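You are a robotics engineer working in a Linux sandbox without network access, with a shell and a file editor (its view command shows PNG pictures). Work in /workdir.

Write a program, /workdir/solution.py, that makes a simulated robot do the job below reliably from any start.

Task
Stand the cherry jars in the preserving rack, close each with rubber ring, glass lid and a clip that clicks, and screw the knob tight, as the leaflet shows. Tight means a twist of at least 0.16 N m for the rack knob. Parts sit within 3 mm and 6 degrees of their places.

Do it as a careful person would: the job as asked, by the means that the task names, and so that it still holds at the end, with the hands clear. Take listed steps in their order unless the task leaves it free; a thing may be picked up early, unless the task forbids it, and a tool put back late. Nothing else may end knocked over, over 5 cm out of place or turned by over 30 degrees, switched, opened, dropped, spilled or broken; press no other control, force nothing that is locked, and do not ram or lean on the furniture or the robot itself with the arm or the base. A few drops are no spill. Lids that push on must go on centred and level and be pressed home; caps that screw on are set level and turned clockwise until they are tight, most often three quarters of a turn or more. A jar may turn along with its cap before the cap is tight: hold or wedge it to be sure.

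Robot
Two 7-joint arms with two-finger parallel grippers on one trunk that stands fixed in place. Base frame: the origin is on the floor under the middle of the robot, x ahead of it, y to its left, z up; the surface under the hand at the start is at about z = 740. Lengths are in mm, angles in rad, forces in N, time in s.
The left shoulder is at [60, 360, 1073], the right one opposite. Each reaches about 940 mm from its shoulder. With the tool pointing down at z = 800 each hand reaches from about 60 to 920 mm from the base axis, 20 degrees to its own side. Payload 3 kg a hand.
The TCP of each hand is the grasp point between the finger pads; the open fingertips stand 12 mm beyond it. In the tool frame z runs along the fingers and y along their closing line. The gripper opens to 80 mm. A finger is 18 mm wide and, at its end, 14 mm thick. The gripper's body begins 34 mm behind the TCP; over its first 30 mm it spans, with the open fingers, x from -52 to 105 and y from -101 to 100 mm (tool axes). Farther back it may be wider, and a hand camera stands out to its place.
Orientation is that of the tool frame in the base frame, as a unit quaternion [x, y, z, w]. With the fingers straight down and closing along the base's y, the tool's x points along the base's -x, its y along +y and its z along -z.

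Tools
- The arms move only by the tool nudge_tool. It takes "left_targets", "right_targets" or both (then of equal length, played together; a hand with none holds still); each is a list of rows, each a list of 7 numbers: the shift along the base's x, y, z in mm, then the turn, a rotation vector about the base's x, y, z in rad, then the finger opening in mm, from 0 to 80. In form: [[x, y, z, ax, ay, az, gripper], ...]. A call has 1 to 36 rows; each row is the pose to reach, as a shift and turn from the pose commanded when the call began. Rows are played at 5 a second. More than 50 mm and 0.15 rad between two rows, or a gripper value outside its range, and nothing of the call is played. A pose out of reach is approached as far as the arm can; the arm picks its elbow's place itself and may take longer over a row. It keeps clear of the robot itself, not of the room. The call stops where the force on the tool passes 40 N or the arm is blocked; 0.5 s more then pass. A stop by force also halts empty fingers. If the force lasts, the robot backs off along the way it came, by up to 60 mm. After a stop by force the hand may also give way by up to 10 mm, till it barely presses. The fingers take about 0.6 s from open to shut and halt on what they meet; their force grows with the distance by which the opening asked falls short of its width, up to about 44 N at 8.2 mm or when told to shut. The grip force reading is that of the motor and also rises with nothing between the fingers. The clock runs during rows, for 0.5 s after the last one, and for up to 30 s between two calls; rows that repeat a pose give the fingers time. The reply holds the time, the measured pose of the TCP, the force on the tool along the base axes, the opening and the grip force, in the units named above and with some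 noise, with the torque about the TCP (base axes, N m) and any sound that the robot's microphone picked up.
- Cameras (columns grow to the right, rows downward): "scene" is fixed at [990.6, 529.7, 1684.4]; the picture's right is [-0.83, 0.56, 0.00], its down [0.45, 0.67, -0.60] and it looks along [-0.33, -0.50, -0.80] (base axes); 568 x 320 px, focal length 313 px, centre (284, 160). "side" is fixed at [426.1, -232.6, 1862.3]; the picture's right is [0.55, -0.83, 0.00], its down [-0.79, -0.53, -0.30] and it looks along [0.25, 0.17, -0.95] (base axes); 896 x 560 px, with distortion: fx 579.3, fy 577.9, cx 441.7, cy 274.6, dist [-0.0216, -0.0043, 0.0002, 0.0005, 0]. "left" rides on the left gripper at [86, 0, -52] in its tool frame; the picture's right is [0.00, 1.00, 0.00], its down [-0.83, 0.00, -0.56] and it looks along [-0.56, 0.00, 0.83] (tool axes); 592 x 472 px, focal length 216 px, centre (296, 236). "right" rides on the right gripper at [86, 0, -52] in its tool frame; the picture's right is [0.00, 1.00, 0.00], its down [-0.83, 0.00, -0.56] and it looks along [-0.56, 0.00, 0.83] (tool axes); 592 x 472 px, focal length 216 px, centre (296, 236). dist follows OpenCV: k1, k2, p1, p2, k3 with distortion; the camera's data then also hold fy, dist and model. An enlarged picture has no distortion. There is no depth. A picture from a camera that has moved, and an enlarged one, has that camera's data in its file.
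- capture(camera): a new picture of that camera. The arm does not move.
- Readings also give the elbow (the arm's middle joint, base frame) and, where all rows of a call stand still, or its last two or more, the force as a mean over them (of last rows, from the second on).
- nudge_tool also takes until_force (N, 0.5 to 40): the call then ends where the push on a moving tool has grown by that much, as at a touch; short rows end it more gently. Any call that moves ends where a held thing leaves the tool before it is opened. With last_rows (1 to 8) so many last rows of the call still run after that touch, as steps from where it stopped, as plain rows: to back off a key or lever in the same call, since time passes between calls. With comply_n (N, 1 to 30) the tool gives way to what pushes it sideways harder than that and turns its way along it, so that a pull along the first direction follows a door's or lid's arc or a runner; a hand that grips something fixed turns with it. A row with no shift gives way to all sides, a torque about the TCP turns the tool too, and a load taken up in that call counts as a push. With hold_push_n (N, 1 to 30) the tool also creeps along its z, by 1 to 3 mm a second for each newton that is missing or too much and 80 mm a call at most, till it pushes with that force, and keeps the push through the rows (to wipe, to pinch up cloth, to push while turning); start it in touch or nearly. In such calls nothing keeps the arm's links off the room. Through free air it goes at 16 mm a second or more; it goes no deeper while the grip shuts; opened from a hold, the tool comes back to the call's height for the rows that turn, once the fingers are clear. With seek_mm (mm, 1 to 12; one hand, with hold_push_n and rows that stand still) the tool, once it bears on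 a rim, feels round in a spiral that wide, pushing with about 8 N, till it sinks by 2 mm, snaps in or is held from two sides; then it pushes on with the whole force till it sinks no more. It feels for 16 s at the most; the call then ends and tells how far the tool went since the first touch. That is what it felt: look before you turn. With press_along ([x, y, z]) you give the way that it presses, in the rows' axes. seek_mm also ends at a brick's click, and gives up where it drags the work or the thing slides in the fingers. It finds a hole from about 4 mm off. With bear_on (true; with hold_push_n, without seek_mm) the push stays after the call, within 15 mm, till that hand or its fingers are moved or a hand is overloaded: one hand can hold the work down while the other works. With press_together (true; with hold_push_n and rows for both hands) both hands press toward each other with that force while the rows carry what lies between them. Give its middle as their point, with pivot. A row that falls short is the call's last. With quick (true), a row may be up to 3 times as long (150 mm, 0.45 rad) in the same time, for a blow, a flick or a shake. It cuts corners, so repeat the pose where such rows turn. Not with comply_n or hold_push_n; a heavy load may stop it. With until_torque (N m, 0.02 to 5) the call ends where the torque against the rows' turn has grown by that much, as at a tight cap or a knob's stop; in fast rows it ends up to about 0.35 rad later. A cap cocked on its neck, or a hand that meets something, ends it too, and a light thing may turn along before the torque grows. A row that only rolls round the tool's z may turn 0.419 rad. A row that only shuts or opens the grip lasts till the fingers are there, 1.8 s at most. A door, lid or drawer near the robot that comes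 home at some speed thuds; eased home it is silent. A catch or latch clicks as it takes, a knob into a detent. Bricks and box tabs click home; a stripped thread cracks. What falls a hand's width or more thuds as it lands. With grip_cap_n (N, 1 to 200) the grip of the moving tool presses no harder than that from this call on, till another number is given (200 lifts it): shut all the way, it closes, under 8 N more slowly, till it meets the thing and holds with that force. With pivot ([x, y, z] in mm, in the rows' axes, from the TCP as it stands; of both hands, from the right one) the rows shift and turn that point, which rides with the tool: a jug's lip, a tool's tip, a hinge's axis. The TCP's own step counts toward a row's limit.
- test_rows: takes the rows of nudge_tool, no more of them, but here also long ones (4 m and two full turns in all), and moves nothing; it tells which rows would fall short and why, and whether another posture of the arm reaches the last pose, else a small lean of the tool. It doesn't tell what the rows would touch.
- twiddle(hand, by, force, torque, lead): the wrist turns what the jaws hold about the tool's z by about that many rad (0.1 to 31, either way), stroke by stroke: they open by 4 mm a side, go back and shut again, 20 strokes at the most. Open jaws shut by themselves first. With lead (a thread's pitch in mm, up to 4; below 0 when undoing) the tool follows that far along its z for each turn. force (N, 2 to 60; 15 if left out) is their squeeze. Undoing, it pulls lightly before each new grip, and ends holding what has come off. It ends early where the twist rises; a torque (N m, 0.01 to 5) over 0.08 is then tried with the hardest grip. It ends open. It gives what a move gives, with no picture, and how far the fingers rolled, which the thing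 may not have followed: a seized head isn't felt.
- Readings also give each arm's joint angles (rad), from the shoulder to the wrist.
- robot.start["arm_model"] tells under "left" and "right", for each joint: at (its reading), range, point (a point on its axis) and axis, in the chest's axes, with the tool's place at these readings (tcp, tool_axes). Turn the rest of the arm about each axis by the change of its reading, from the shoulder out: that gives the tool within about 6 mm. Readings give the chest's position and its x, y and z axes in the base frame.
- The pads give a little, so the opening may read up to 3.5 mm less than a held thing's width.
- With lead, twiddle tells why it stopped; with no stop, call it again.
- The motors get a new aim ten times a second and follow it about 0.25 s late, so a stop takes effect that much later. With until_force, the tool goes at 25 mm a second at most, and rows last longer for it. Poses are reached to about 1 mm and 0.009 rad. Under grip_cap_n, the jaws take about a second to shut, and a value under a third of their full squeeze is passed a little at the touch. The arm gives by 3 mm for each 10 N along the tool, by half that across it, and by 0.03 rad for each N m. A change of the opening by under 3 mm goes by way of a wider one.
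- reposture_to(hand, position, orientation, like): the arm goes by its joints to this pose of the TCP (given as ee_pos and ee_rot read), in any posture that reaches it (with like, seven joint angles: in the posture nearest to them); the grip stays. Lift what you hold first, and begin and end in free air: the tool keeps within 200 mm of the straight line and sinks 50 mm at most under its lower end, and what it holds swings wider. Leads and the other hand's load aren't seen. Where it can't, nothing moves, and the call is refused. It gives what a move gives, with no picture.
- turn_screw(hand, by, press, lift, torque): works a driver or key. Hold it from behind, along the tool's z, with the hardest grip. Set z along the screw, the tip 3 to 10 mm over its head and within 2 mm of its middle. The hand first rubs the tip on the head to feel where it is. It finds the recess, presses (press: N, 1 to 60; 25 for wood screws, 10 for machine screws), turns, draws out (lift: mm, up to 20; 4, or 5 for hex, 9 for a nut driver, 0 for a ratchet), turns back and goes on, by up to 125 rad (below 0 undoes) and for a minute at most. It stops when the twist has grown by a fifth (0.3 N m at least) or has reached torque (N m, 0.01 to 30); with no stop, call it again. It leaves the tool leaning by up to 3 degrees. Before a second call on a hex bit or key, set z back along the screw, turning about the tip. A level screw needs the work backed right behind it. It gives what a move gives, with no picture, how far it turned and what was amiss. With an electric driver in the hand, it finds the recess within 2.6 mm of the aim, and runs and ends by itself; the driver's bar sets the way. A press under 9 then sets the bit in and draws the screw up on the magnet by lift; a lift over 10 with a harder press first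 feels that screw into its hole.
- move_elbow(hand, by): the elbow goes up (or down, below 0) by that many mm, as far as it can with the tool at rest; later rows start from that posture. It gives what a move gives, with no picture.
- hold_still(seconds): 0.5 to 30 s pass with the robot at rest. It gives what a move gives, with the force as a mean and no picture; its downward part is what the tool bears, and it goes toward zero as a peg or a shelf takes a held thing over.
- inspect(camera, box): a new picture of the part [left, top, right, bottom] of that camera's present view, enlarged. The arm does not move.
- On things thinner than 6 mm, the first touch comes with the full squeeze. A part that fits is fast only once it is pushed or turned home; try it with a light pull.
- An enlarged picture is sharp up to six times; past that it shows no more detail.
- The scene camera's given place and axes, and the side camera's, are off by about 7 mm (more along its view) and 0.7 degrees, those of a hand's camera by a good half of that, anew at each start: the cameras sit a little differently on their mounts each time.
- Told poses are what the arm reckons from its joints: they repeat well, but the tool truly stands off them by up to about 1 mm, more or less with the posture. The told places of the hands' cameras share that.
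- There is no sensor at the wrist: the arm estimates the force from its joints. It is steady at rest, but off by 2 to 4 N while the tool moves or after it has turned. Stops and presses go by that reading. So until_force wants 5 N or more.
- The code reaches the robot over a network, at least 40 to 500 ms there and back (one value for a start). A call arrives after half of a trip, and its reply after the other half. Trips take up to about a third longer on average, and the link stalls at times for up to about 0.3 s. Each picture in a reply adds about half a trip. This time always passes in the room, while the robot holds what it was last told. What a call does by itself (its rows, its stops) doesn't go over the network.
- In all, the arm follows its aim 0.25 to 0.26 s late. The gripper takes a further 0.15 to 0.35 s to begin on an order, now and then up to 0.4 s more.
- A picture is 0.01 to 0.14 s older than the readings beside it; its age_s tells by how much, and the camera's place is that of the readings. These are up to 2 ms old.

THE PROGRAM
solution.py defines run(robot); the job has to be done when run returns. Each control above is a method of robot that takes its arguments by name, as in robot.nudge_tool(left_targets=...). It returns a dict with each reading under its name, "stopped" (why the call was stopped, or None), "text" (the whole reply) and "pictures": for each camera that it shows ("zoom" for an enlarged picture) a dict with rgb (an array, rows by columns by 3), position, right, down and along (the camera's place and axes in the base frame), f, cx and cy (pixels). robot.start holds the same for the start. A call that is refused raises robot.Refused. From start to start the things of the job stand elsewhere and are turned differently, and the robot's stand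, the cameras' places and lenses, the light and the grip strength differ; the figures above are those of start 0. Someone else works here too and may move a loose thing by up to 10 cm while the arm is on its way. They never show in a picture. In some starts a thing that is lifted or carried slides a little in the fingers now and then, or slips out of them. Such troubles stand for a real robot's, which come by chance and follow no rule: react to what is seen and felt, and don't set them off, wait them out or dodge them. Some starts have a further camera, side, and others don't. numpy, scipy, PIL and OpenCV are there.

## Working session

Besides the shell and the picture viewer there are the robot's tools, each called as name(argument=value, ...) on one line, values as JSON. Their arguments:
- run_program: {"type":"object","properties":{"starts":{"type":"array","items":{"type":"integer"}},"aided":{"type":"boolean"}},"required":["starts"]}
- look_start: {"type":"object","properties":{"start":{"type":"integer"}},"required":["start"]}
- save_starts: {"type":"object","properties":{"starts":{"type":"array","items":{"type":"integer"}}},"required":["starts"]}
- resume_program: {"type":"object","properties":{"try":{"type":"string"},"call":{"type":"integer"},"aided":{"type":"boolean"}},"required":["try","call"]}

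Start 0 reads:
t: 0.0
left_ee_pos: [583.5, 236.3, 1069.5]
left_ee_rot: [0.0, 1.0, 0.0, 0.0]
left_contact_force: [0.0, 0.0, 0.0]
left_ft_torque: [0.0, 0.0, 0.0]
left_grip_width: 80.1
left_gripper_force: 0.0
left_joint angles: [0.099, -0.026, 0.131, 2.105, 0.005, 1.063, 0.229]
left_elbow: [132.0, 342.1, 1391.0]
right_ee_pos: [637.3, -220.9, 1033.6]
right_ee_rot: [0.001, 1.0, 0.0, 0.0]
right_contact_force: [0.0, 0.0, 0.0]
right_ft_torque: [0.0, 0.0, 0.0]
right_grip_width: 80.1
right_gripper_force: 0.1
right_joint angles: [0.161, 0.171, 0.08, 1.948, -0.016, 1.023, 0.248]
right_elbow: [191.9, -331.9, 1369.8]
chest position: [0.0, -0.2, 1073.0]
chest axes: [[1.0, -0.0002, 0.0], [0.0002, 1.0, 0.0], [0.0, 0.0, 1.0]]
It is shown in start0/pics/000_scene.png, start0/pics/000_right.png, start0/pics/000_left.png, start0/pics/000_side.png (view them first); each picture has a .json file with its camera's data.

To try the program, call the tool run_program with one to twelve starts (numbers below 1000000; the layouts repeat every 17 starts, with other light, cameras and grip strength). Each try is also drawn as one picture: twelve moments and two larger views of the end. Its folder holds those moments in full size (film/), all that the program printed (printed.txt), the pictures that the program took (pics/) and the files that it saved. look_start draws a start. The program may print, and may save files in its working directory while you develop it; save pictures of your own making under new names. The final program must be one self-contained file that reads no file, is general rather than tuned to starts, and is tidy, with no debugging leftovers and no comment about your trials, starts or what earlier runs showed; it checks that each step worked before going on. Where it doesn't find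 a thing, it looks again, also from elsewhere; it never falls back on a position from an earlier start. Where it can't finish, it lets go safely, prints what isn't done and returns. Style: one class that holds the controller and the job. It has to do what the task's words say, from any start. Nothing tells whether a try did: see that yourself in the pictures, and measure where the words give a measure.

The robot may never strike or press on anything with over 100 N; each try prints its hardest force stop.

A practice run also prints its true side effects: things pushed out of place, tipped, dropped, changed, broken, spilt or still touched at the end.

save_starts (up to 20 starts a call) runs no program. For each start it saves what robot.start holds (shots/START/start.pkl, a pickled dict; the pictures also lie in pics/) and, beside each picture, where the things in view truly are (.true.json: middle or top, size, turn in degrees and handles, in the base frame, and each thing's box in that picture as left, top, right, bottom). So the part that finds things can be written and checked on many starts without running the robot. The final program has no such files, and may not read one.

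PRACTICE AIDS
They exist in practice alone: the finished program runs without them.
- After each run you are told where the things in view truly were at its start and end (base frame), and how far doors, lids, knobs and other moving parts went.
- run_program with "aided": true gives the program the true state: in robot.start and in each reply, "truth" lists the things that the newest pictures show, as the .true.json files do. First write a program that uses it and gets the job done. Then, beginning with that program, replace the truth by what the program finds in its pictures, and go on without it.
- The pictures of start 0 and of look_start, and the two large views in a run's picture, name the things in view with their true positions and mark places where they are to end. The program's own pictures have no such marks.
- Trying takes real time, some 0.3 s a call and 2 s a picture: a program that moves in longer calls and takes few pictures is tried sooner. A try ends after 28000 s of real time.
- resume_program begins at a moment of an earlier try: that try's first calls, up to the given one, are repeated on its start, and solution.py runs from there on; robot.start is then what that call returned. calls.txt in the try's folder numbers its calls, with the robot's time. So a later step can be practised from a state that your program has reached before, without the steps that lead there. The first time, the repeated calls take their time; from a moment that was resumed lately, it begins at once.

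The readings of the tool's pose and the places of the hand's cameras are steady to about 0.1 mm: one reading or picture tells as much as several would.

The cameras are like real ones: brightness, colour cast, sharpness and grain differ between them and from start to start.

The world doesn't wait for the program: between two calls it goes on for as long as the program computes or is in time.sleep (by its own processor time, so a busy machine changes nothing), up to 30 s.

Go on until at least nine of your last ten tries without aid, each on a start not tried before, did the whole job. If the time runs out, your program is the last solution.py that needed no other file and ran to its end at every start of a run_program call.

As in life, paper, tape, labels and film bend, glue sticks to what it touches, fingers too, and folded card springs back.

```bash
cd /workdir; ls -laR . | head -50; cat start0/pics/*.json; nproc; python3 -c "import cv2, scipy, numpy; print(cv2.__version__, scipy.__version__, numpy.__version__)"
```

```text
.:
total 16
drwxr-xr-x  4 agent agent 4096 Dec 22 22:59 .
drwxr-xr-x 22 root  root  4096 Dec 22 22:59 ..
drwxr-xr-x  2 agent agent 4096 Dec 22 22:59 pics
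drwxr-xr-x  3 agent agent 4096 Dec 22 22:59 start0

./pics:
total 8
drwxr-xr-x 2 agent agent 4096 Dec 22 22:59 .
drwxr-xr-x 4 agent agent 4096 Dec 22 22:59 ..

./start0:
total 12
drwxr-xr-x 3 agent agent 4096 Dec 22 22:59 .
drwxr-xr-x 4 agent agent 4096 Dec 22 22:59 ..
drwxr-xr-x 2 agent agent 4096 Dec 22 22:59 pics

./start0/pics:
total 1904
drwxr-xr-x 2 agent agent   4096 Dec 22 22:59 .
drwxr-xr-x 3 agent agent   4096 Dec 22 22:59 ..
-rw-r--r-- 1 agent agent    192 Jan  1  1970 000_left.json
-rw-r--r-- 1 agent agent 375634 Jan  1  1970 000_left.png
-rw-r--r-- 1 agent agent    195 Jan  1  1970 000_right.json
-rw-r--r-- 1 agent agent 446188 Jan  1  1970 000_right.png
-rw-r--r-- 1 agent agent    194 Jan  1  1970 000_scene.json
-rw-r--r-- 1 agent agent 358733 Jan  1  1970 000_scene.png
-rw-r--r-- 1 agent agent    274 Jan  1  1970 000_side.json
-rw-r--r-- 1 agent agent 739348 Jan  1  1970 000_side.png
{"position": [496.5, 237.2, 1121.3], "right": [-0.0, 1.0, -0.0007], "down": [0.8264, 0.0004, 0.5631], "along": [0.5631, -0.0005, -0.8264], "f": 216.4, "cx": 296.0, "cy": 236.0, "age_s": 0.028}{"position": [550.6, -220.7, 1085.4], "right": [0.001, 1.0, -0.0001], "down": [0.8265, -0.0008, 0.5631], "along": [0.5631, -0.0007, -0.8265], "f": 216.4, "cx": 296.0, "cy": 236.0, "age_s": 0.024}{"position": [990.6, 529.7, 1684.4], "right": [-0.8297, 0.5582, 0.0], "down": [0.4474, 0.665, -0.598], "along": [-0.3338, -0.4962, -0.8015], "f": 313.3, "cx": 284.0, "cy": 160.0, "age_s": 0.025}{"position": [426.1, -232.6, 1862.3], "right": [0.5532, -0.8331, 0.0], "down": [-0.7944, -0.5275, -0.301], "along": [0.2507, 0.1665, -0.9536], "f": 579.3, "cx": 441.7, "cy": 274.6, "fy": 577.9, "dist": [-0.0216, -0.0043, 0.0002, 0.0005, 0], "model": "radial", "age_s": 0.04}2
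4.12.0 1.16.1 2.3.5
```

View /workdir/start0/pics/000_scene.png

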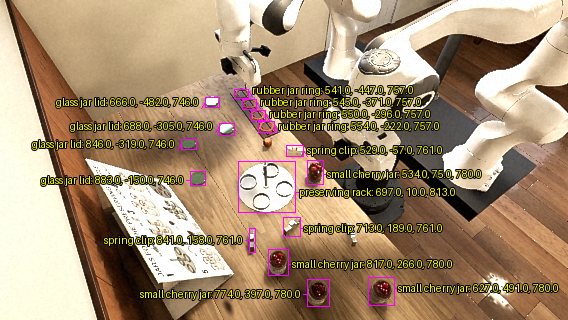

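View /workdir/start0/pics/000_right.png

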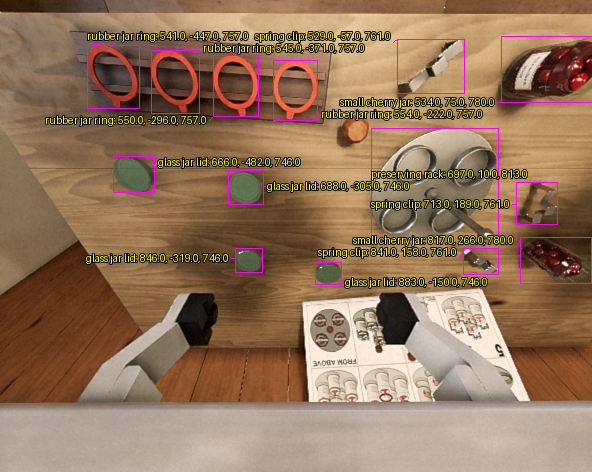

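View /workdir/start0/pics/000_left.png

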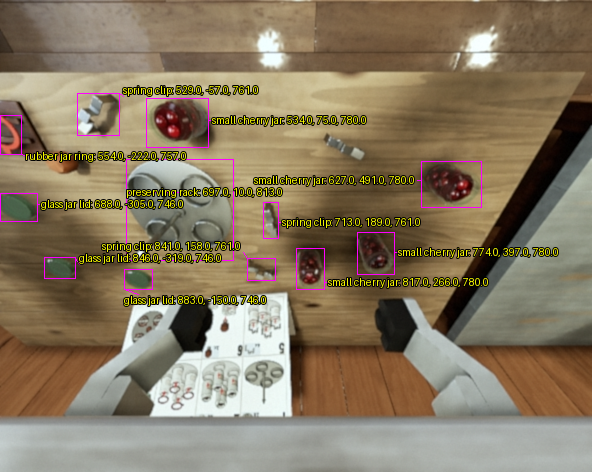

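View /workdir/start0/pics/000_side.png

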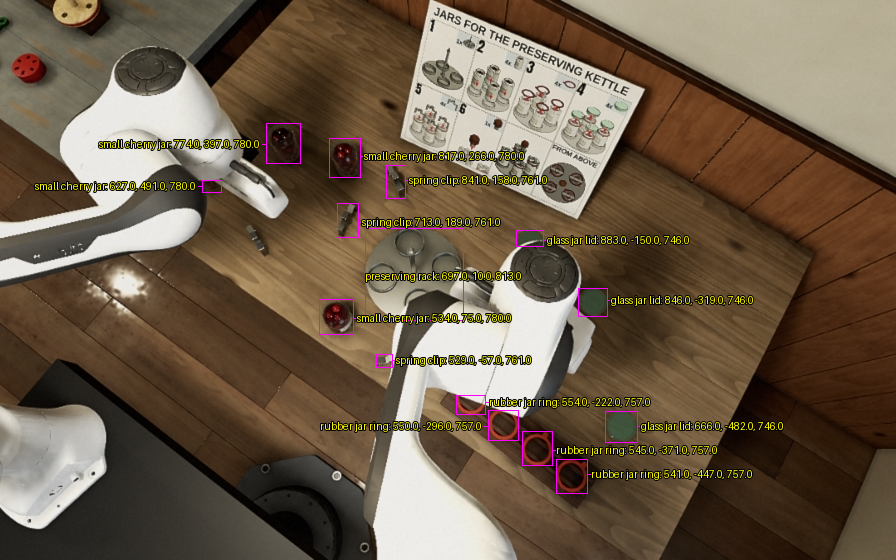

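save_starts(starts=[0,1,2,3,4,5,6,7,8,9,10,11,12,13,14,15,16])

```text
shots/0: start.pkl, pics/000_scene.true.json, pics/000_right.true.json, pics/000_left.true.json, pics/000_side.true.json
shots/1: start.pkl, pics/000_scene.true.json, pics/000_right.true.json, pics/000_left.true.json, pics/000_side.true.json
shots/2: start.pkl, pics/000_scene.true.json, pics/000_right.true.json, pics/000_left.true.json, pics/000_side.true.json
shots/3: start.pkl, pics/000_scene.true.json, pics/000_right.true.json, pics/000_left.true.json, pics/000_side.true.json
shots/4: start.pkl, pics/000_scene.true.json, pics/000_right.true.json, pics/000_left.true.json, pics/000_side.true.json
shots/5: start.pkl, pics/000_scene.true.json, pics/000_right.true.json, pics/000_left.true.json, pics/000_side.true.json
shots/6: start.pkl, pics/000_scene.true.json, pics/000_right.true.json, pics/000_left.true.json, pics/000_side.true.json
shots/7: start.pkl, pics/000_scene.true.json, pics/000_right.true.json, pics/000_left.true.json, pics/000_side.true.json
shots/8: start.pkl, pics/000_scene.true.json, pics/000_right.true.json, pics/000_left.true.json, pics/000_side.true.json
shots/9: start.pkl, pics/000_scene.true.json, pics/000_right.true.json, pics/000_left.true.json, pics/000_side.true.json
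shots/10: start.pkl, pics/000_scene.true.json, pics/000_right.true.json, pics/000_left.true.json, pics/000_side.true.json
shots/11: start.pkl, pics/000_scene.true.json, pics/000_right.true.json, pics/000_left.true.json, pics/000_side.true.json
shots/12: start.pkl, pics/000_scene.true.json, pics/000_right.true.json, pics/000_left.true.json, pics/000_side.true.json
shots/13: start.pkl, pics/000_scene.true.json, pics/000_right.true.json, pics/000_left.true.json, pics/000_side.true.json
shots/14: start.pkl, pics/000_scene.true.json, pics/000_right.true.json, pics/000_left.true.json, pics/000_side.true.json
shots/15: start.pkl, pics/000_scene.true.json, pics/000_right.true.json, pics/000_left.true.json, pics/000_side.true.json
shots/16: start.pkl, pics/000_scene.true.json, pics/000_right.true.json, pics/000_left.true.json, pics/000_side.true.json
```

```bash
cd /workdir; ls -R shots/0 shots/1; cat shots/0/pics/000_right.true.json; echo; python3 -c "
import pickle
s=pickle.load(open('shots/0/start.pkl','rb'))
for k,v in s.items():
    if k=='pictures':
        for c,p in v.items(): print(c,{a:(b if a!='rgb' else b.shape) for a,b in p.items()})
    else: print(k,repr(v))
"
```

```text
shots/0:
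pics
start.pkl

shots/0/pics:
000_left.json
000_left.png
000_left.true.json
000_right.json
000_right.png
000_right.true.json
000_scene.json
000_scene.png
000_scene.true.json
000_side.json
000_side.png
000_side.true.json

shots/1:
pics
start.pkl

shots/1/pics:
000_left.json
000_left.png
000_left.true.json
000_right.json
000_right.png
000_right.true.json
000_scene.json
000_scene.png
000_scene.true.json
000_side.json
000_side.png
000_side.true.json
{"time_s": 0.0, "things": [{"name": "preserving rack", "centre": [697.0, 10.0, 813.0], "size": [200.0, 200.0, 147.0], "yaw": -91.0, "tilt": 0, "foot_top_z": [740.0, 887.0], "box": [371, 128, 498, 243]}, {"name": "small cherry jar", "centre": [534.0, 75.0, 780.0], "size": [56.0, 56.0, 81.0], "yaw": -2.0, "tilt": 0, "foot_top_z": [740.0, 821.0], "box": [501, 36, 592, 102]}, {"name": "rubber jar ring", "centre": [554.0, -222.0, 757.0], "size": [63.0, 54.0, 3.0], "yaw": -13.0, "tilt": 0, "foot_top_z": [756.0, 759.0], "box": [273, 60, 317, 120]}, {"name": "glass jar lid", "centre": [883.0, -150.0, 746.0], "size": [56.0, 56.0, 12.0], "yaw": -10.0, "tilt": 0, "foot_top_z": [740.0, 752.0], "box": [315, 262, 341, 284]}, {"name": "small cherry jar", "centre": [774.0, 397.0, 780.0], "size": [56.0, 56.0, 81.0], "yaw": 148.0, "tilt": 0, "foot_top_z": [740.0, 821.0]}, {"name": "rubber jar ring", "centre": [550.0, -296.0, 757.0], "size": [63.0, 54.0, 3.0], "yaw": 7.0, "tilt": 0, "foot_top_z": [756.0, 759.0], "box": [213, 55, 258, 116]}, {"name": "glass jar lid", "centre": [666.0, -482.0, 746.0], "size": [56.0, 56.0, 12.0], "yaw": -80.0, "tilt": 0, "foot_top_z": [740.0, 752.0], "box": [113, 156, 154, 192]}, {"name": "small cherry jar", "centre": [627.0, 491.0, 780.0], "size": [56.0, 56.0, 81.0], "yaw": 169.0, "tilt": 0, "foot_top_z": [740.0, 821.0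]}, {"name": "rubber jar ring", "centre": [545.0, -371.0, 757.0], "size": [63.0, 54.0, 3.0], "yaw": 2.0, "tilt": 0, "foot_top_z": [756.0, 759.0], "box": [151, 50, 199, 113]}, {"name": "glass jar lid", "centre": [846.0, -319.0, 746.0], "size": [56.0, 56.0, 12.0], "yaw": 149.0, "tilt": 0, "foot_top_z": [740.0, 752.0], "box": [235, 248, 262, 272]}, {"name": "small cherry jar", "centre": [817.0, 266.0, 780.0], "size": [56.0, 56.0, 81.0], "yaw": 169.0, "tilt": 0, "foot_top_z": [740.0, 821.0], "box": [520, 237, 591, 283]}, {"name": "rubber jar ring", "centre": [541.0, -447.0, 757.0], "size": [63.0, 54.0, 3.0], "yaw": -18.0, "tilt": 0, "foot_top_z": [756.0, 759.0], "box": [87, 45, 139, 108]}, {"name": "glass jar lid", "centre": [688.0, -305.0, 746.0], "size": [56.0, 56.0, 12.0], "yaw": -59.0, "tilt": 0, "foot_top_z": [740.0, 752.0], "box": [228, 170, 263, 204]}, {"name": "spring clip", "centre": [529.0, -57.0, 761.0], "size": [66.0, 12.0, 43.0], "yaw": 132.0, "tilt": 0, "foot_top_z": [740.0, 783.0], "box": [397, 39, 464, 93]}, {"name": "spring clip", "centre": [713.0, 189.0, 761.0], "size": [66.0, 12.0, 43.0], "yaw": -170.0, "tilt": 0, "foot_top_z": [740.0, 783.0], "box": [516, 182, 557, 224]}, {"name": "spring clip", "centre": [841.0, 158.0, 761.0], "size": [66.0, 12.0, 43.0], "yaw": -120.0, "tilt": 0, "foot_top_z": [740.0, 783.0], "box": [463, 248, 498, 274]}]}
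stopped None
text 't: 0.0\nleft_ee_pos: [583.5, 236.3, 1069.5]\nleft_ee_rot: [0.0, 1.0, 0.0, 0.0]\nleft_contact_force: [0.0, 0.0, 0.0]\nleft_ft_torque: [0.0, 0.0, 0.0]\nleft_grip_width: 80.1\nleft_gripper_force: 0.0\nleft_joint angles: [0.099, -0.026, 0.131, 2.105, 0.005, 1.063, 0.229]\nleft_elbow: [132.0, 342.1, 1391.0]\nright_ee_pos: [637.3, -220.9, 1033.6]\nright_ee_rot: [0.001, 1.0, 0.0, 0.0]\nright_contact_force: [0.0, 0.0, 0.0]\nright_ft_torque: [0.0, 0.0, 0.0]\nright_grip_width: 80.1\nright_gripper_force: 0.1\nright_joint angles: [0.161, 0.171, 0.08, 1.948, -0.016, 1.023, 0.248]\nright_elbow: [191.9, -331.9, 1369.8]\nchest position: [0.0, -0.2, 1073.0]\nchest axes: [[1.0, -0.0002, 0.0], [0.0002, 1.0, 0.0], [0.0, 0.0, 1.0]]'
t 0.0
left_ee_pos [583.5, 236.3, 1069.5]
left_ee_rot [0.0, 1.0, 0.0, 0.0]
left_contact_force [0.0, 0.0, 0.0]
left_ft_torque [0.0, 0.0, 0.0]
left_grip_width 80.1
left_gripper_force 0.0
left_joint angles [0.099, -0.026, 0.131, 2.105, 0.005, 1.063, 0.229]
left_elbow [132.0, 342.1, 1391.0]
right_ee_pos [637.3, -220.9, 1033.6]
right_ee_rot [0.001, 1.0, 0.0, 0.0]
right_contact_force [0.0, 0.0, 0.0]
right_ft_torque [0.0, 0.0, 0.0]
right_grip_width 80.1
right_gripper_force 0.1
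right_joint angles [0.161, 0.171, 0.08, 1.948, -0.016, 1.023, 0.248]
right_elbow [191.9, -331.9, 1369.8]
chest position [0.0, -0.2, 1073.0]
chest axes [[1.0, -0.0002, 0.0], [0.0002, 1.0, 0.0], [0.0, 0.0, 1.0]]
scene {'position': array([ 990.6,  529.7, 1684.4]), 'right': array([-0.8297,  0.5582,  0.    ]), 'down': array([ 0.4474,  0.665 , -0.598 ]), 'along': array([-0.3338, -0.4962, -0.8015]), 'f': 313.3, 'cx': 284.0, 'cy': 160.0, 'age_s': 0.025, 'rgb': (320, 568, 3)}
right {'position': array([ 550.6, -220.7, 1085.4]), 'right': array([ 1.e-03,  1.e+00, -1.e-04]), 'down': array([ 8.265e-01, -8.000e-04,  5.631e-01]), 'along': array([ 5.631e-01, -7.000e-04, -8.265e-01]), 'f': 216.4, 'cx': 296.0, 'cy': 236.0, 'age_s': 0.024, 'rgb': (472, 592, 3)}
left {'position': array([ 496.5,  237.2, 1121.3]), 'right': array([-0.e+00,  1.e+00, -7.e-04]), 'down': array([8.264e-01, 4.000e-04, 5.631e-01]), 'along': array([ 5.631e-01, -5.000e-04, -8.264e-01]), 'f': 216.4, 'cx': 296.0, 'cy': 236.0, 'age_s': 0.028, 'rgb': (472, 592, 3)}
side {'position': array([ 426.1, -232.6, 1862.3]), 'right': array([ 0.5532, -0.8331,  0.    ]), 'down': array([-0.7944, -0.5275, -0.301 ]), 'along': array([ 0.2507,  0.1665, -0.9536]), 'f': 579.3, 'cx': 441.7, 'cy': 274.6, 'fy': 577.9, 'dist': array([-0.0216, -0.0043,  0.0002,  0.0005,  0.    ]), 'model': 'radial', 'age_s': 0.04, 'rgb': (560, 896, 3)}
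arm_model {'left': {'at': [0.09966, -0.02688, 0.13107, 2.10504, 0.00471, 1.06325, 0.22864], 'range': [[-2.86234, 2.86234], [-1.72788, 1.72788], [-2.86234, 2.86234], [0.10472, 3.03687], [-2.86234, 2.86234], [-0.57596, 3.12414], [-3.64774, 2.07694]], 'point': [[60.0, 360.0, 0.0], [60.0, 360.0, 0.0], [51.6, 360.8, 315.9], [131.8, 342.0, 318.1], [497.7, 256.5, 203.5], [497.7, 256.5, 203.5], [583.4, 236.5, 96.5]], 'axis': [[0.0, 0.0, -1.0], [0.0994, 0.995, 0.0], [0.0267, -0.0027, -0.9996], [0.2285, 0.9735, 0.0035], [-0.8512, 0.1981, 0.486], [0.2263, 0.9741, -0.0006], [0.0002, 0.0006, 1.0]], 'slides': [False, False, False, False, False, False, False], 'tcp': [583.4, 236.5, -3.5], 'tool_axes': [[-1.0, -0.0004, 0.0002], [-0.0004, 1.0, -0.0006], [-0.0002, -0.0006, -1.0]]}, 'right': {'at': [0.16074, 0.17191, 0.07959, 1.94779, -0.01588, 1.02276, 0.24819], 'range': [[-2.86234, 2.86234], [-1.72788, 1.72788], [-2.86234, 2.86234], [0.10472, 3.03687], [-2.86234, 2.86234], [-0.57596, 3.12414], [-3.64774, 2.07694]], 'point': [[60.0, -360.0, 0.0], [60.0, -360.0, 0.0], [113.3, -351.3, 311.3], [192.3, -331.9, 297.3], [552.0, -242.4, 167.5], [552.0, -242.4, 167.5], [637.3, -220.8, 60.5]], 'axis': [[0.0, 0.0, 1.0], [-0.1601, 0.9871, 0.0], [0.1688, 0.0274, 0.9853], [-0.2369, 0.9714, 0.0136], [0.8274, 0.2091, -0.5213], [-0.245, 0.9695, 0.0], [-0.0002, 0.0, -1.0]], 'slides': [False, False, False, False, False, False, False], 'tcp': [637.3, -220.8, -39.5], 'tool_axes': [[-1.0, 0.0008, 0.0002], [0.0008, 1.0, 0.0], [-0.0002, 0.0, -1.0]]}}
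```

```bash
cd /workdir; python3 -c "
import pickle,json,glob
import numpy as np
np.set_printoptions(suppress=True,linewidth=200)
for i in range(17):
    s=pickle.load(open(f'shots/{i}/start.pkl','rb'))
    th={}
    for f in glob.glob(f'shots/{i}/pics/*.true.json'):
        for t in json.load(open(f))['things']:
            th[(t['name'],tuple(t['centre']))]=t
    print('==',i,s['left_ee_pos'],s['right_ee_pos'],s['chest position'],s['chest axes'][0],[ (c,s[c]['rgb'].shape[:2],s[c]['f'], 'dist' in s[c]) for c in ('scene','side','left','right') if c in s], s['scene']['position'])
    for k in sorted(th):
        t=th[k]
        print('   ',t['name'],t['centre'],t['size'],t['yaw'],t['tilt'],t['foot_top_z'],{a:b for a,b in t.items() if a not in ('name','centre','size','yaw','tilt','foot_top_z','box')} or '')
"
```

```text
Traceback (most recent call last):
  File "<string>", line 11, in <module>
    print('==',i,s['left_ee_pos'],s['right_ee_pos'],s['chest position'],s['chest axes'][0],[ (c,s[c]['rgb'].shape[:2],s[c]['f'], 'dist' in s[c]) for c in ('scene','side','left','right') if c in s], s['scene']['position'])
                                                                                                                                                                                                      ~^^^^^^^^^
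KeyError: 'scene'
```

```bash
cd /workdir; python3 -c "
import pickle,json,glob
import numpy as np
np.set_printoptions(suppress=True,linewidth=200)
for i in range(17):
    s=pickle.load(open(f'shots/{i}/start.pkl','rb'))
    P=s['pictures']
    th={}
    for f in glob.glob(f'shots/{i}/pics/*.true.json'):
        for t in json.load(open(f))['things']:
            th[(t['name'],tuple(t['centre']))]=t
    print('==',i,s['left_ee_pos'],s['right_ee_pos'],s['chest position'],s['chest axes'][0],[ (c,P[c]['rgb'].shape[:2],P[c]['f'], 'dist' in P[c]) for c in P], P['scene']['position'])
    for n in sorted(set(k[0] for k in th)):
        ts=[th[k] for k in sorted(th) if k[0]==n]
        print('   ',n,ts[0]['size'],' '.join('(%d,%d,%d|%d)'%(*t['centre'],t['yaw']) for t in ts), set(t['tilt'] for t in ts), set(tuple(t['size']) for t in ts) if len(set(tuple(t['size']) for t in ts))>1 else '')
"
```

```text
== 0 [583.5, 236.3, 1069.5] [637.3, -220.9, 1033.6] [0.0, -0.2, 1073.0] [1.0, -0.0002, 0.0] [('scene', (320, 568), 313.3, False), ('right', (472, 592), 216.4, False), ('left', (472, 592), 216.4, False), ('side', (560, 896), 579.3, True)] [ 990.6  529.7 1684.4]
    glass jar lid [56.0, 56.0, 12.0] (666,-482,746|-80) (688,-305,746|-59) (846,-319,746|149) (883,-150,746|-10) {0} 
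    preserving rack [200.0, 200.0, 147.0] (697,10,813|-91) {0} 
    rubber jar ring [63.0, 54.0, 3.0] (541,-447,757|-18) (545,-371,757|2) (550,-296,757|7) (554,-222,757|-13) {0} 
    small cherry jar [56.0, 56.0, 81.0] (534,75,780|-2) (627,491,780|169) (774,397,780|148) (817,266,780|169) {0} 
    spring clip [66.0, 12.0, 43.0] (529,-57,761|132) (713,189,761|-170) (841,158,761|-120) {0} 
== 1 [632.7, 166.6, 980.0] [435.1, -292.6, 1002.1] [0.2, 0.0, 1072.9] [1.0, -0.0002, 0.0] [('scene', (320, 568), 359.4, False), ('right', (472, 592), 216.4, False), ('left', (472, 592), 216.4, False), ('side', (560, 896), 746.1, True)] [ 397.4 -613.5 1620.2]
    glass jar lid [56.0, 56.0, 12.0] (622,9,746|-13) (727,-301,746|-67) (873,-271,746|49) (897,-365,746|165) {0} 
    preserving rack [200.0, 200.0, 147.0] (804,-71,813|-67) {0} 
    rubber jar ring [63.0, 54.0, 3.0] (560,-413,757|-16) (562,-337,757|4) (563,-261,757|9) (565,-188,757|-11) {0} 
    small cherry jar [56.0, 56.0, 81.0] (592,226,780|-130) (644,128,780|-180) (695,306,780|77) (908,297,780|97) {0} 
    spring clip [66.0, 12.0, 43.0] (512,287,761|127) (612,395,761|83) (853,201,761|-74) {0} 
== 2 [569.0, 190.9, 1061.4] [428.0, -337.9, 1035.4] [0.1, -0.1, 1073.0] [1.0, -0.0002, 0.0] [('scene', (320, 568), 278.6, False), ('right', (472, 592), 216.4, False), ('left', (472, 592), 216.4, False), ('side', (560, 896), 599.6, True)] [ 369.3 -652.2 1735.6]
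    glass jar lid [56.0, 56.0, 12.0] (571,-384,746|105) (624,-222,746|-83) (636,-470,746|-96) (756,-424,746|137) {0} 
    preserving rack [200.0, 200.0, 147.0] (449,-79,813|77) {0} 
    rubber jar ring [63.0, 54.0, 3.0] (435,-299,757|-8) (437,-373,757|12) (440,-448,757|7) (443,-525,757|-13) {0} 
    small cherry jar [56.0, 56.0, 81.0] (393,387,780|-120) (489,104,780|65) (672,85,780|60) (721,-89,780|-99) {0} 
    spring clip [66.0, 12.0, 43.0] (472,291,761|117) (622,-10,761|-5) (715,195,761|26) {0} 
== 3 [575.6, 227.8, 1032.0] [508.5, -264.0, 1028.0] [-0.0, 0.0, 1072.8] [1.0, -0.0002, 0.0] [('scene', (320, 568), 317.0, False), ('right', (472, 592), 216.4, False), ('left', (472, 592), 216.4, False), ('side', (560, 896), 746.1, True)] [ 912.1  481.9 1691.4]
    glass jar lid [56.0, 56.0, 12.0] (519,-444,746|-27) (574,-285,746|85) (716,-260,746|-38) (754,-146,746|-10) {0} 
    preserving rack [200.0, 200.0, 147.0] (581,3,813|-93) {0} 
    rubber jar ring [63.0, 54.0, 3.0] (422,-360,757|-15) (423,-284,757|5) (423,-209,757|10) (424,-135,757|-10) {0} 
    small cherry jar [56.0, 56.0, 81.0] (411,501,780|56) (527,185,780|39) (679,221,780|-164) (741,26,780|60) {0} 
    spring clip [66.0, 12.0, 43.0] (386,20,761|-92) (447,185,761|-101) (702,383,761|-18) {0} 
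== 4 [504.3, 105.0, 1022.4] [546.3, -366.7, 1042.8] [-0.1, -0.0, 1072.9] [1.0, -0.0002, 0.0] [('scene', (320, 568), 306.8, False), ('right', (472, 592), 216.4, False), ('left', (472, 592), 216.4, False), ('side', (560, 896), 746.1, True)] [ 783.6  439.9 1649.8]
    glass jar lid [56.0, 56.0, 12.0] (653,-248,746|-76) (659,-498,746|-145) (750,-323,746|-137) (782,-196,746|-3) {0} 
    preserving rack [200.0, 200.0, 147.0] (594,-78,813|-95) {0} 
    rubber jar ring [63.0, 54.0, 3.0] (508,-509,757|-15) (508,-433,757|5) (508,-358,757|10) (508,-284,757|-10) {0} 
    small cherry jar [56.0, 56.0, 81.0] (431,-14,780|-114) (503,129,780|-57) (647,97,780|11) (796,169,780|73) {0} 
    spring clip [66.0, 12.0, 43.0] (458,279,761|92) (572,232,761|-134) (686,245,761|-5) {0} 
== 5 [490.6, 246.7, 1079.8] [566.0, -263.7, 980.9] [-0.2, -0.0, 1073.0] [1.0, -0.0002, 0.0] [('scene', (320, 568), 325.1, False), ('right', (472, 592), 216.4, False), ('left', (472, 592), 216.4, False), ('side', (560, 896), 712.3, True)] [ 323.4  706.1 1509.3]
    glass jar lid [56.0, 56.0, 12.0] (484,-174,746|-177) (568,-339,746|-39) (627,-246,746|-141) (701,54,746|-35) {0} 
    preserving rack [200.0, 200.0, 147.0] (523,4,813|-83) {0} 
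    rubber jar ring [63.0, 54.0, 3.0] (363,-398,757|-20) (370,-322,757|0) (377,-247,757|5) (383,-174,757|-15) {0} 
    small cherry jar [56.0, 56.0, 81.0] (338,315,780|-99) (427,235,780|132) (491,421,780|-19) (591,287,780|-79) {0} 
    spring clip [66.0, 12.0, 43.0] (456,325,761|41) (613,192,761|-76) (633,391,761|-157) {0} 
== 6 [407.6, 49.0, 1064.7] [450.0, -306.7, 1083.4] [0.1, -0.0, 1073.1] [1.0, -0.0002, 0.0] [('scene', (320, 568), 359.0, False), ('right', (472, 592), 216.4, False), ('left', (472, 592), 216.4, False), ('side', (560, 896), 746.1, True)] [ 226.2 -994.5 1401.6]
    glass jar lid [56.0, 56.0, 12.0] (470,-604,746|-83) (653,-414,746|-53) (695,-575,746|148) (771,-264,746|-150) {0} 
    preserving rack [200.0, 200.0, 147.0] (695,-104,813|-90) {0} 
    rubber jar ring [63.0, 54.0, 3.0] (460,-453,757|-25) (473,-377,757|-5) (486,-303,757|0) (498,-231,757|-20) {0} 
    small cherry jar [56.0, 56.0, 81.0] (468,-97,780|-72) (566,157,780|158) (620,66,780|24) (726,157,780|-111) {0} 
    spring clip [66.0, 12.0, 43.0] (444,107,761|115) (552,239,761|146) (629,256,761|-78) {0} 
== 7 [667.7, 139.5, 1049.7] [485.4, -347.2, 1082.7] [-0.0, -0.1, 1073.0] [1.0, 0.0, 0.0] [('scene', (320, 568), 395.5, False), ('right', (472, 592), 216.4, False), ('left', (472, 592), 216.4, False), ('side', (560, 896), 550.1, True)] [ 133.3  591.9 1411.5]
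    glass jar lid [56.0, 56.0, 12.0] (627,-381,746|-176) (662,-525,746|-102) (695,-279,746|117) (767,-423,746|-97) {0} 
    preserving rack [200.0, 200.0, 147.0] (607,-101,813|-91) {0} 
    rubber jar ring [63.0, 54.0, 3.0] (517,-283,757|-6) (521,-357,757|14) (526,-432,757|9) (531,-508,757|-11) {0} 
    small cherry jar [56.0, 56.0, 81.0] (450,-63,780|-171) (595,345,780|178) (721,236,780|-119) (741,70,780|85) {0} 
    spring clip [66.0, 12.0, 43.0] (436,294,761|41) (521,86,761|21) (612,211,761|-60) {0} 
== 8 [565.4, 37.1, 1078.4] [478.3, -347.6, 1005.2] [0.2, -0.0, 1073.2] [1.0, 0.0, 0.0] [('scene', (320, 568), 437.9, False), ('right', (472, 592), 216.4, False), ('left', (472, 592), 216.4, False), ('side', (560, 896), 703.3, True)] [ 849.6 -923.1 1975.1]
    glass jar lid [56.0, 56.0, 12.0] (423,8,746|-45) (555,-416,746|77) (685,-444,746|-54) (767,-564,746|23) {0} 
    preserving rack [200.0, 200.0, 147.0] (554,-172,813|-88) {0} 
    rubber jar ring [63.0, 54.0, 3.0] (441,-576,757|-20) (447,-499,757|0) (453,-424,757|5) (458,-351,757|-15) {0} 
    small cherry jar [56.0, 56.0, 81.0] (627,12,780|7) (717,-122,780|88) (735,75,780|-122) (747,-24,780|65) {0} 
    spring clip [66.0, 12.0, 43.0] (388,227,761|65) (454,124,761|107) (541,36,761|52) {0} 
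== 9 [526.2, 119.6, 1000.7] [497.3, -378.2, 1053.5] [-0.0, 0.0, 1073.1] [1.0, -0.0002, 0.0] [('scene', (320, 568), 439.6, False), ('right', (472, 592), 216.4, False), ('left', (472, 592), 216.4, False), ('side', (560, 896), 537.5, True)] [ 170.8 -866.3 1427.7]
    glass jar lid [56.0, 56.0, 12.0] (729,-296,746|-80) (815,-571,746|-160) (832,-407,746|95) (834,-180,746|90) {0} 
    preserving rack [200.0, 200.0, 147.0] (681,-92,813|-91) {0} 
    rubber jar ring [63.0, 54.0, 3.0] (568,-278,757|-6) (572,-351,757|14) (577,-426,757|9) (582,-503,757|-11) {0} 
    small cherry jar [56.0, 56.0, 81.0] (518,-152,780|132) (617,272,780|26) (700,145,780|-169) (872,133,780|-56) {0} 
    spring clip [66.0, 12.0, 43.0] (517,135,761|-114) (522,301,761|-178) (683,64,761|17) {0} 
== 10 [673.7, 28.1, 1003.5] [387.2, -373.6, 1021.6] [-0.0, 0.2, 1072.9] [1.0, 0.0, 0.0] [('scene', (320, 568), 336.4, False), ('right', (472, 592), 216.4, False), ('left', (472, 592), 216.4, False), ('side', (560, 896), 615.5, True)] [ 402.3 -947.3 1460.6]
    glass jar lid [56.0, 56.0, 12.0] (442,-177,746|-41) (640,-603,746|-113) (777,-223,746|-4) (808,-517,746|97) {0} 
    preserving rack [200.0, 200.0, 147.0] (618,-150,813|-90) {0} 
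    rubber jar ring [63.0, 54.0, 3.0] (474,-334,757|1) (488,-406,757|21) (502,-480,757|16) (516,-556,757|-4) {0} 
    small cherry jar [56.0, 56.0, 81.0] (527,232,780|-180) (650,89,780|177) (736,18,780|176) (781,-108,780|-75) {0} 
    spring clip [66.0, 12.0, 43.0] (453,7,761|94) (473,354,761|-115) (522,-18,761|-166) {0} 
== 11 [555.2, 204.3, 1007.1] [546.7, -233.6, 999.8] [-0.0, 0.1, 1073.1] [1.0, -0.0002, 0.0] [('scene', (320, 568), 432.2, False), ('right', (472, 592), 216.4, False), ('left', (472, 592), 216.4, False), ('side', (560, 896), 746.1, True)] [ 971.7  599.8 1954.4]
    glass jar lid [56.0, 56.0, 12.0] (572,-281,746|143) (579,-508,746|-76) (637,-190,746|-6) (715,-457,746|127) {0} 
    preserving rack [200.0, 200.0, 147.0] (658,-8,813|12) {0} 
    rubber jar ring [63.0, 54.0, 3.0] (453,-228,757|-5) (459,-302,757|15) (465,-377,757|10) (471,-453,757|-10) {0} 
    small cherry jar [56.0, 56.0, 81.0] (547,215,780|22) (685,257,780|103) (718,360,780|38) (893,121,780|-13) {0} 
    spring clip [66.0, 12.0, 43.0] (439,-68,761|-25) (456,146,761|64) (500,284,761|4) {0} 
== 12 [621.9, 276.9, 999.5] [621.2, -223.9, 1016.0] [-0.1, 0.1, 1073.0] [1.0, 0.0, 0.0] [('scene', (320, 568), 328.6, False), ('right', (472, 592), 216.4, False), ('left', (472, 592), 216.4, False), ('side', (560, 896), 622.3, True)] [ 412.7  866.8 1436.2]
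    glass jar lid [56.0, 56.0, 12.0] (581,-128,746|-110) (675,-314,746|90) (709,-128,746|9) (733,-238,746|4) {0} 
    preserving rack [200.0, 200.0, 147.0] (621,39,813|-89) {0} 
    rubber jar ring [63.0, 54.0, 3.0] (472,-173,757|-7) (476,-246,757|13) (480,-322,757|8) (484,-398,757|-12) {0} 
    small cherry jar [56.0, 56.0, 81.0] (456,132,780|165) (661,217,780|-88) (680,343,780|110) (779,153,780|-7) {0} 
    spring clip [66.0, 12.0, 43.0] (474,291,761|126) (526,530,761|135) (594,205,761|-58) {0} 
== 13 [619.5, 189.9, 1043.9] [470.2, -248.9, 1014.5] [-0.0, 0.0, 1072.8] [1.0, -0.0002, 0.0] [('scene', (320, 568), 439.6, False), ('right', (472, 592), 216.4, False), ('left', (472, 592), 216.4, False), ('side', (560, 896), 547.4, True)] [ 210.9 1070.8 1532.2]
    glass jar lid [56.0, 56.0, 12.0] (649,-166,746|-91) (660,-275,746|63) (751,-218,746|-66) (787,-399,746|14) {0} 
    preserving rack [200.0, 200.0, 147.0] (673,-14,813|-92) {0} 
    rubber jar ring [63.0, 54.0, 3.0] (524,-427,757|-21) (532,-351,757|-1) (539,-276,757|4) (547,-203,757|-16) {0} 
    small cherry jar [56.0, 56.0, 81.0] (543,189,780|91) (653,151,780|-53) (701,321,780|150) (749,201,780|-64) {0} 
    spring clip [66.0, 12.0, 43.0] (500,114,761|46) (501,39,761|170) (584,318,761|14) {0} 
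== 14 [608.1, 191.9, 983.0] [568.1, -278.0, 1063.6] [0.1, -0.1, 1073.0] [1.0, -0.0002, 0.0] [('scene', (320, 568), 379.9, False), ('right', (472, 592), 216.4, False), ('left', (472, 592), 216.4, False), ('side', (560, 896), 725.0, True)] [  85.5  754.3 1479.7]
    glass jar lid [56.0, 56.0, 12.0] (473,-388,746|-113) (495,-194,746|87) (607,-282,746|180) (650,-162,746|-55) {0} 
    preserving rack [200.0, 200.0, 147.0] (534,23,813|15) {0} 
    rubber jar ring [63.0, 54.0, 3.0] (371,-232,757|-9) (372,-305,757|11) (374,-380,757|6) (375,-457,757|-14) {0} 
    small cherry jar [56.0, 56.0, 81.0] (340,75,780|68) (349,170,780|-74) (471,340,780|-164) (650,208,780|-101) {0} 
    spring clip [66.0, 12.0, 43.0] (339,474,761|120) (446,181,761|-159) (472,252,761|-54) {0} 
== 15 [508.5, 326.0, 1081.1] [661.5, -157.7, 979.7] [0.0, -0.1, 1073.3] [1.0, 0.0, 0.0] [('scene', (320, 568), 439.6, False), ('right', (472, 592), 216.4, False), ('left', (472, 592), 216.4, False), ('side', (560, 896), 674.3, True)] [  152.9 -1066.6  1535.3]
    glass jar lid [56.0, 56.0, 12.0] (513,-135,746|-136) (523,-361,746|30) (632,-153,746|15) (684,21,746|-110) {0} 
    preserving rack [200.0, 200.0, 147.0] (495,69,813|-82) {0} 
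    rubber jar ring [63.0, 54.0, 3.0] (377,-125,757|-9) (379,-198,757|11) (380,-273,757|6) (382,-350,757|-14) {0} 
    small cherry jar [56.0, 56.0, 81.0] (445,257,780|-120) (614,337,780|97) (668,179,780|-159) (715,289,780|98) {0} 
    spring clip [66.0, 12.0, 43.0] (341,252,761|128) (381,451,761|97) (424,349,761|91) {0} 
== 16 [626.8, 148.7, 1003.9] [530.4, -274.8, 985.0] [-0.0, 0.1, 1073.1] [1.0, -0.0002, 0.0] [('scene', (320, 568), 351.9, False), ('right', (472, 592), 216.4, False), ('left', (472, 592), 216.4, False), ('side', (560, 896), 623.6, True)] [ 420.6  715.9 1401. ]
    glass jar lid [56.0, 56.0, 12.0] (664,-523,746|2) (697,-232,746|-50) (722,-333,746|-177) (823,-153,746|-146) {0} 
    preserving rack [200.0, 200.0, 147.0] (668,-50,813|-90) {0} 
    rubber jar ring [63.0, 54.0, 3.0] (538,-507,757|-20) (545,-431,757|0) (551,-356,757|5) (557,-283,757|-15) {0} 
    small cherry jar [56.0, 56.0, 81.0] (516,52,780|-21) (658,352,780|-155) (700,162,780|-128) (830,38,780|-64) {0} 
    spring clip [66.0, 12.0, 43.0] (569,208,761|61) (792,154,761|162) (880,177,761|58) {0} 
```

```bash
cd /workdir; cat > solution.py <<'EOF'
import numpy as np
from PIL import Image
def run(robot):
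    r = robot.inspect(camera="side", box=[395, 0, 655, 225])
    print(r["text"], r["pictures"].keys(), {k:(v if k!='rgb' else v.shape) for k,v in r["pictures"]["zoom"].items()})
    robot.inspect(camera="side", box=[400, 10, 540, 100])
    robot.inspect(camera="side", box=[510, 45, 650, 165])
    robot.inspect(camera="side", box=[395, 75, 535, 195])
    robot.inspect(camera="side", box=[490, 120, 630, 225])
    r = robot.inspect(camera="right", box=[330, 100, 510, 250])
    print(r["text"], r["pictures"].keys(), {k:(v if k!='rgb' else v.shape) for k,v in r["pictures"]["zoom"].items()})
    robot.inspect(camera="right", box=[380, 20, 480, 110])
    robot.inspect(camera="right", box=[200, 30, 340, 140])
    robot.inspect(camera="right", box=[490, 20, 592, 110])
    robot.inspect(camera="right", box=[200, 150, 290, 220])
    print(robot.start.keys())
    print([t["name"] for t in robot.start.get("truth", {}).get("things", [])] if isinstance(robot.start.get("truth"), dict) else robot.start.get("truth"))
EOF
```

```text
(no output)
```

run_program(starts=[0], aided=true)

```text
start 0: the program ran to its end; ended at 2 s after 10 calls; force stops 0; side effects: none; picture: runs/002_start0/film.png
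truly, at the start (base frame, mm): preserving rack middle [697.0, 10.0, 813.0], turned -91.0 degrees; small cherry jar middle [534.0, 75.0, 780.0], turned -2.0 degrees; rubber jar ring middle [554.0, -222.0, 757.0], turned -13.0 degrees; glass jar lid middle [883.0, -150.0, 746.0], turned -10.0 degrees; small cherry jar middle [774.0, 397.0, 780.0], turned 148.0 degrees; rubber jar ring middle [550.0, -296.0, 757.0], turned 7.0 degrees; glass jar lid middle [666.0, -482.0, 746.0], turned -80.0 degrees; small cherry jar middle [627.0, 491.0, 780.0], turned 169.0 degrees; rubber jar ring middle [545.0, -371.0, 757.0], turned 2.0 degrees; glass jar lid middle [846.0, -319.0, 746.0], turned 149.0 degrees; small cherry jar middle [817.0, 266.0, 780.0], turned 169.0 degrees; rubber jar ring middle [541.0, -447.0, 757.0], turned -18.0 degrees; glass jar lid middle [688.0, -305.0, 746.0], turned -59.0 degrees; spring clip middle [529.0, -57.0, 761.0], turned 132.0 degrees; spring clip middle [713.0, 189.0, 761.0], turned -170.0 degrees; spring clip middle [841.0, 158.0, 761.0], turned -120.0 degrees
truly, at the end (base frame, mm): preserving rack middle [697.0, 10.0, 813.0], turned -91.0 degrees; small cherry jar middle [534.0, 75.0, 780.0], turned -2.0 degrees; rubber jar ring middle [554.0, -222.0, 757.0], turned -13.0 degrees; glass jar lid middle [883.0, -150.0, 746.0], turned -10.0 degrees; small cherry jar middle [774.0, 397.0, 780.0], turned 148.0 degrees; rubber jar ring middle [550.0, -296.0, 757.0], turned 7.0 degrees; glass jar lid middle [666.0, -482.0, 746.0], turned -80.0 degrees; small cherry jar middle [627.0, 491.0, 780.0], turned 169.0 degrees; rubber jar ring middle [545.0, -371.0, 757.0], turned 2.0 degrees; glass jar lid middle [846.0, -319.0, 746.0],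 turned 149.0 degrees; small cherry jar middle [817.0, 266.0, 780.0], turned 169.0 degrees; rubber jar ring middle [541.0, -447.0, 757.0], turned -18.0 degrees; glass jar lid middle [688.0, -305.0, 746.0], turned -59.0 degrees; spring clip middle [529.0, -57.0, 761.0], turned 132.0 degrees; spring clip middle [713.0, 189.0, 761.0], turned -170.0 degrees; spring clip middle [841.0, 158.0, 761.0], turned -120.0 degrees
t', 'right_contact_force', 'right_ft_torque', 'right_grip_width', 'right_gripper_force', 'right_joint angles', 'right_elbow', 'chest position', 'chest axes', 'truth', 'pictures', 'arm_model'])
[{'name': 'preserving rack', 'centre': [697.0, 10.0, 813.0], 'size': [200.0, 200.0, 147.0], 'yaw': -91.0, 'tilt': 0, 'foot_top_z': [740.0, 887.0]}, {'name': 'small cherry jar', 'centre': [534.0, 75.0, 780.0], 'size': [56.0, 56.0, 81.0], 'yaw': -2.0, 'tilt': 0, 'foot_top_z': [740.0, 821.0]}, {'name': 'rubber jar ring', 'centre': [554.0, -222.0, 757.0], 'size': [63.0, 54.0, 3.0], 'yaw': -13.0, 'tilt': 0, 'foot_top_z': [756.0, 759.0]}, {'name': 'glass jar lid', 'centre': [883.0, -150.0, 746.0], 'size': [56.0, 56.0, 12.0], 'yaw': -10.0, 'tilt': 0, 'foot_top_z': [740.0, 752.0]}, {'name': 'small cherry jar', 'centre': [774.0, 397.0, 780.0], 'size': [56.0, 56.0, 81.0], 'yaw': 148.0, 'tilt': 0, 'foot_top_z': [740.0, 821.0]}, {'name': 'rubber jar ring', 'centre': [550.0, -296.0, 757.0], 'size': [63.0, 54.0, 3.0], 'yaw': 7.0, 'tilt': 0, 'foot_top_z': [756.0, 759.0]}, {'name': 'glass jar lid', 'centre': [666.0, -482.0, 746.0], 'size': [56.0, 56.0, 12.0], 'yaw': -80.0, 'tilt': 0, 'foot_top_z': [740.0, 752.0]}, {'name': 'small cherry jar', 'centre': [627.0, 491.0, 780.0], 'size': [56.0, 56.0, 81.0], 'yaw': 169.0, 'tilt': 0, 'foot_top_z': [740.0, 821.0]}, {'name': 'rubber jar ring',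 'centre': [545.0, -371.0, 757.0], 'size': [63.0, 54.0, 3.0], 'yaw': 2.0, 'tilt': 0, 'foot_top_z': [756.0, 759.0]}, {'name': 'glass jar lid', 'centre': [846.0, -319.0, 746.0], 'size': [56.0, 56.0, 12.0], 'yaw': 149.0, 'tilt': 0, 'foot_top_z': [740.0, 752.0]}, {'name': 'small cherry jar', 'centre': [817.0, 266.0, 780.0], 'size': [56.0, 56.0, 81.0], 'yaw': 169.0, 'tilt': 0, 'foot_top_z': [740.0, 821.0]}, {'name': 'rubber jar ring', 'centre': [541.0, -447.0, 757.0], 'size': [63.0, 54.0, 3.0], 'yaw': -18.0, 'tilt': 0, 'foot_top_z': [756.0, 759.0]}, {'name': 'glass jar lid', 'centre': [688.0, -305.0, 746.0], 'size': [56.0, 56.0, 12.0], 'yaw': -59.0, 'tilt': 0, 'foot_top_z': [740.0, 752.0]}, {'name': 'spring clip', 'centre': [529.0, -57.0, 761.0], 'size': [66.0, 12.0, 43.0], 'yaw': 132.0, 'tilt': 0, 'foot_top_z': [740.0, 783.0]}, {'name': 'spring clip', 'centre': [713.0, 189.0, 761.0], 'size': [66.0, 12.0, 43.0], 'yaw': -170.0, 'tilt': 0, 'foot_top_z': [740.0, 783.0]}, {'name': 'spring clip', 'centre': [841.0, 158.0, 761.0], 'size': [66.0, 12.0, 43.0], 'yaw': -120.0, 'tilt': 0, 'foot_top_z': [740.0, 783.0]}]
```

```bash
cd /workdir; ls -R runs/; cat runs/002_start0/calls.txt; head -c 2500 runs/002_start0/printed.txt
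```

```text
runs/:
002_start0

runs/002_start0:
calls.txt
film
film.png
pics
printed.txt
solution.py

runs/002_start0/film:
00_0s.png
01_0s.png
02_0s.png
03_0s.png
04_0s.png
05_0s.png
06_2s.png
07_2s.png
08_2s.png
09_2s.png
10_2s.png
11_2s.png

runs/002_start0/pics:
000_left.json
000_left.png
000_right.json
000_right.png
000_scene.json
000_scene.png
000_side.json
000_side.png
001_zoom.json
001_zoom.png
002_zoom.json
002_zoom.png
003_zoom.json
003_zoom.png
004_zoom.json
004_zoom.png
005_zoom.json
005_zoom.png
006_zoom.json
006_zoom.png
007_zoom.json
007_zoom.png
008_zoom.json
008_zoom.png
009_zoom.json
009_zoom.png
010_zoom.json
010_zoom.png
1 0.1 s inspect
2 0.3 s inspect
3 0.6 s inspect
4 0.8 s inspect
5 1.0 s inspect
6 1.3 s inspect
7 1.5 s inspect
8 1.7 s inspect
9 1.9 s inspect
10 2.1 s inspect
2.47 times; it has an f, cx and cy of its own dict_keys(['zoom']) {'position': array([ 426.1, -232.6, 1862.3]), 'right': array([ 0.5532, -0.8331,  0.    ]), 'down': array([-0.7944, -0.5275, -0.301 ]), 'along': array([ 0.2507,  0.1665, -0.9536]), 'f': 1431.8, 'cx': 240.4, 'cy': 686.1, 'age_s': 0.018, 'rgb': (563, 896, 3)}
3.15 times; it has an f, cx and cy of its own dict_keys(['zoom']) {'position': array([ 550.7, -220.6, 1085.4]), 'right': array([ 7.e-04,  1.e+00, -1.e-04]), 'down': array([ 8.265e-01, -6.000e-04,  5.631e-01]), 'along': array([ 5.631e-01, -5.000e-04, -8.265e-01]), 'f': 680.9, 'cx': -94.2, 'cy': 427.9, 'age_s': 0.023, 'rgb': (472, 592, 3)}
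dict_keys(['stopped', 'text', 't', 'left_ee_pos', 'left_ee_rot', 'left_contact_force', 'left_ft_torque', 'left_grip_width', 'left_gripper_force', 'left_joint angles', 'left_elbow', 'right_ee_pos', 'right_ee_rot', 'right_contact_force', 'right_ft_torque', 'right_grip_width', 'right_gripper_force', 'right_joint angles', 'right_elbow', 'chest position', 'chest axes', 'truth', 'pictures', 'arm_model'])
[{'name': 'preserving rack', 'centre': [697.0, 10.0, 813.0], 'size': [200.0, 200.0, 147.0], 'yaw': -91.0, 'tilt': 0, 'foot_top_z': [740.0, 887.0]}, {'name': 'small cherry jar', 'centre': [534.0, 75.0, 780.0], 'size': [56.0, 56.0, 81.0], 'yaw': -2.0, 'tilt': 0, 'foot_top_z': [740.0, 821.0]}, {'name': 'rubber jar ring', 'centre': [554.0, -222.0, 757.0], 'size': [63.0, 54.0, 3.0], 'yaw': -13.0, 'tilt': 0, 'foot_top_z': [756.0, 759.0]}, {'name': 'glass jar lid', 'centre': [883.0, -150.0, 746.0], 'size': [56.0, 56.0, 12.0], 'yaw': -10.0, 'tilt': 0, 'foot_top_z': [740.0, 752.0]}, {'name': 'small cherry jar', 'centre': [774.0, 397.0, 780.0], 'size': [56.0, 56.0, 81.0], 'yaw': 148.0, 'tilt': 0, 'foot_top_z': [740.0, 821.0]}, {'name': 'rubber jar ring', 'centre': [550.0, -296.0, 757.0], 'size': [63.0, 54.0, 3.0], 'yaw': 7.0, 'tilt': 0, 'foot_top_z': [756.0, 759.0]}, {'name': 'glass jar lid', 'centre': [666.0, -482.0, 746.0], 'size': [56.0, 56.0, 12.0], 'yaw': -80.0, 'tilt': 0, 'foot_top_z': [740.0, 752.0]}, {'name': 'small cherry jar', 'centre': [627.0, 491.0, 780.0], 'size': [56.0, 56.0, 81.0], 'yaw': 169.0, 'tilt': 0, 'foot_top_z': [740.0, 821.0]}, {'name': 'rubber jar ring', 'centre': [545.0, -371.0, 757.0], 'size': [63.0, 54.0, 3.0], 'yaw': 2.0, 'tilt': 0, 'foot_top_z': [756.0, 759.0]}, {'name': 'glass jar lid', 'centre': [846.0, -319.0, 746.0], 'size': [56.0, 56.0, 12.0], 'yaw': 149.0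, 'tilt': 0, 'foot_top_z': [740.
```

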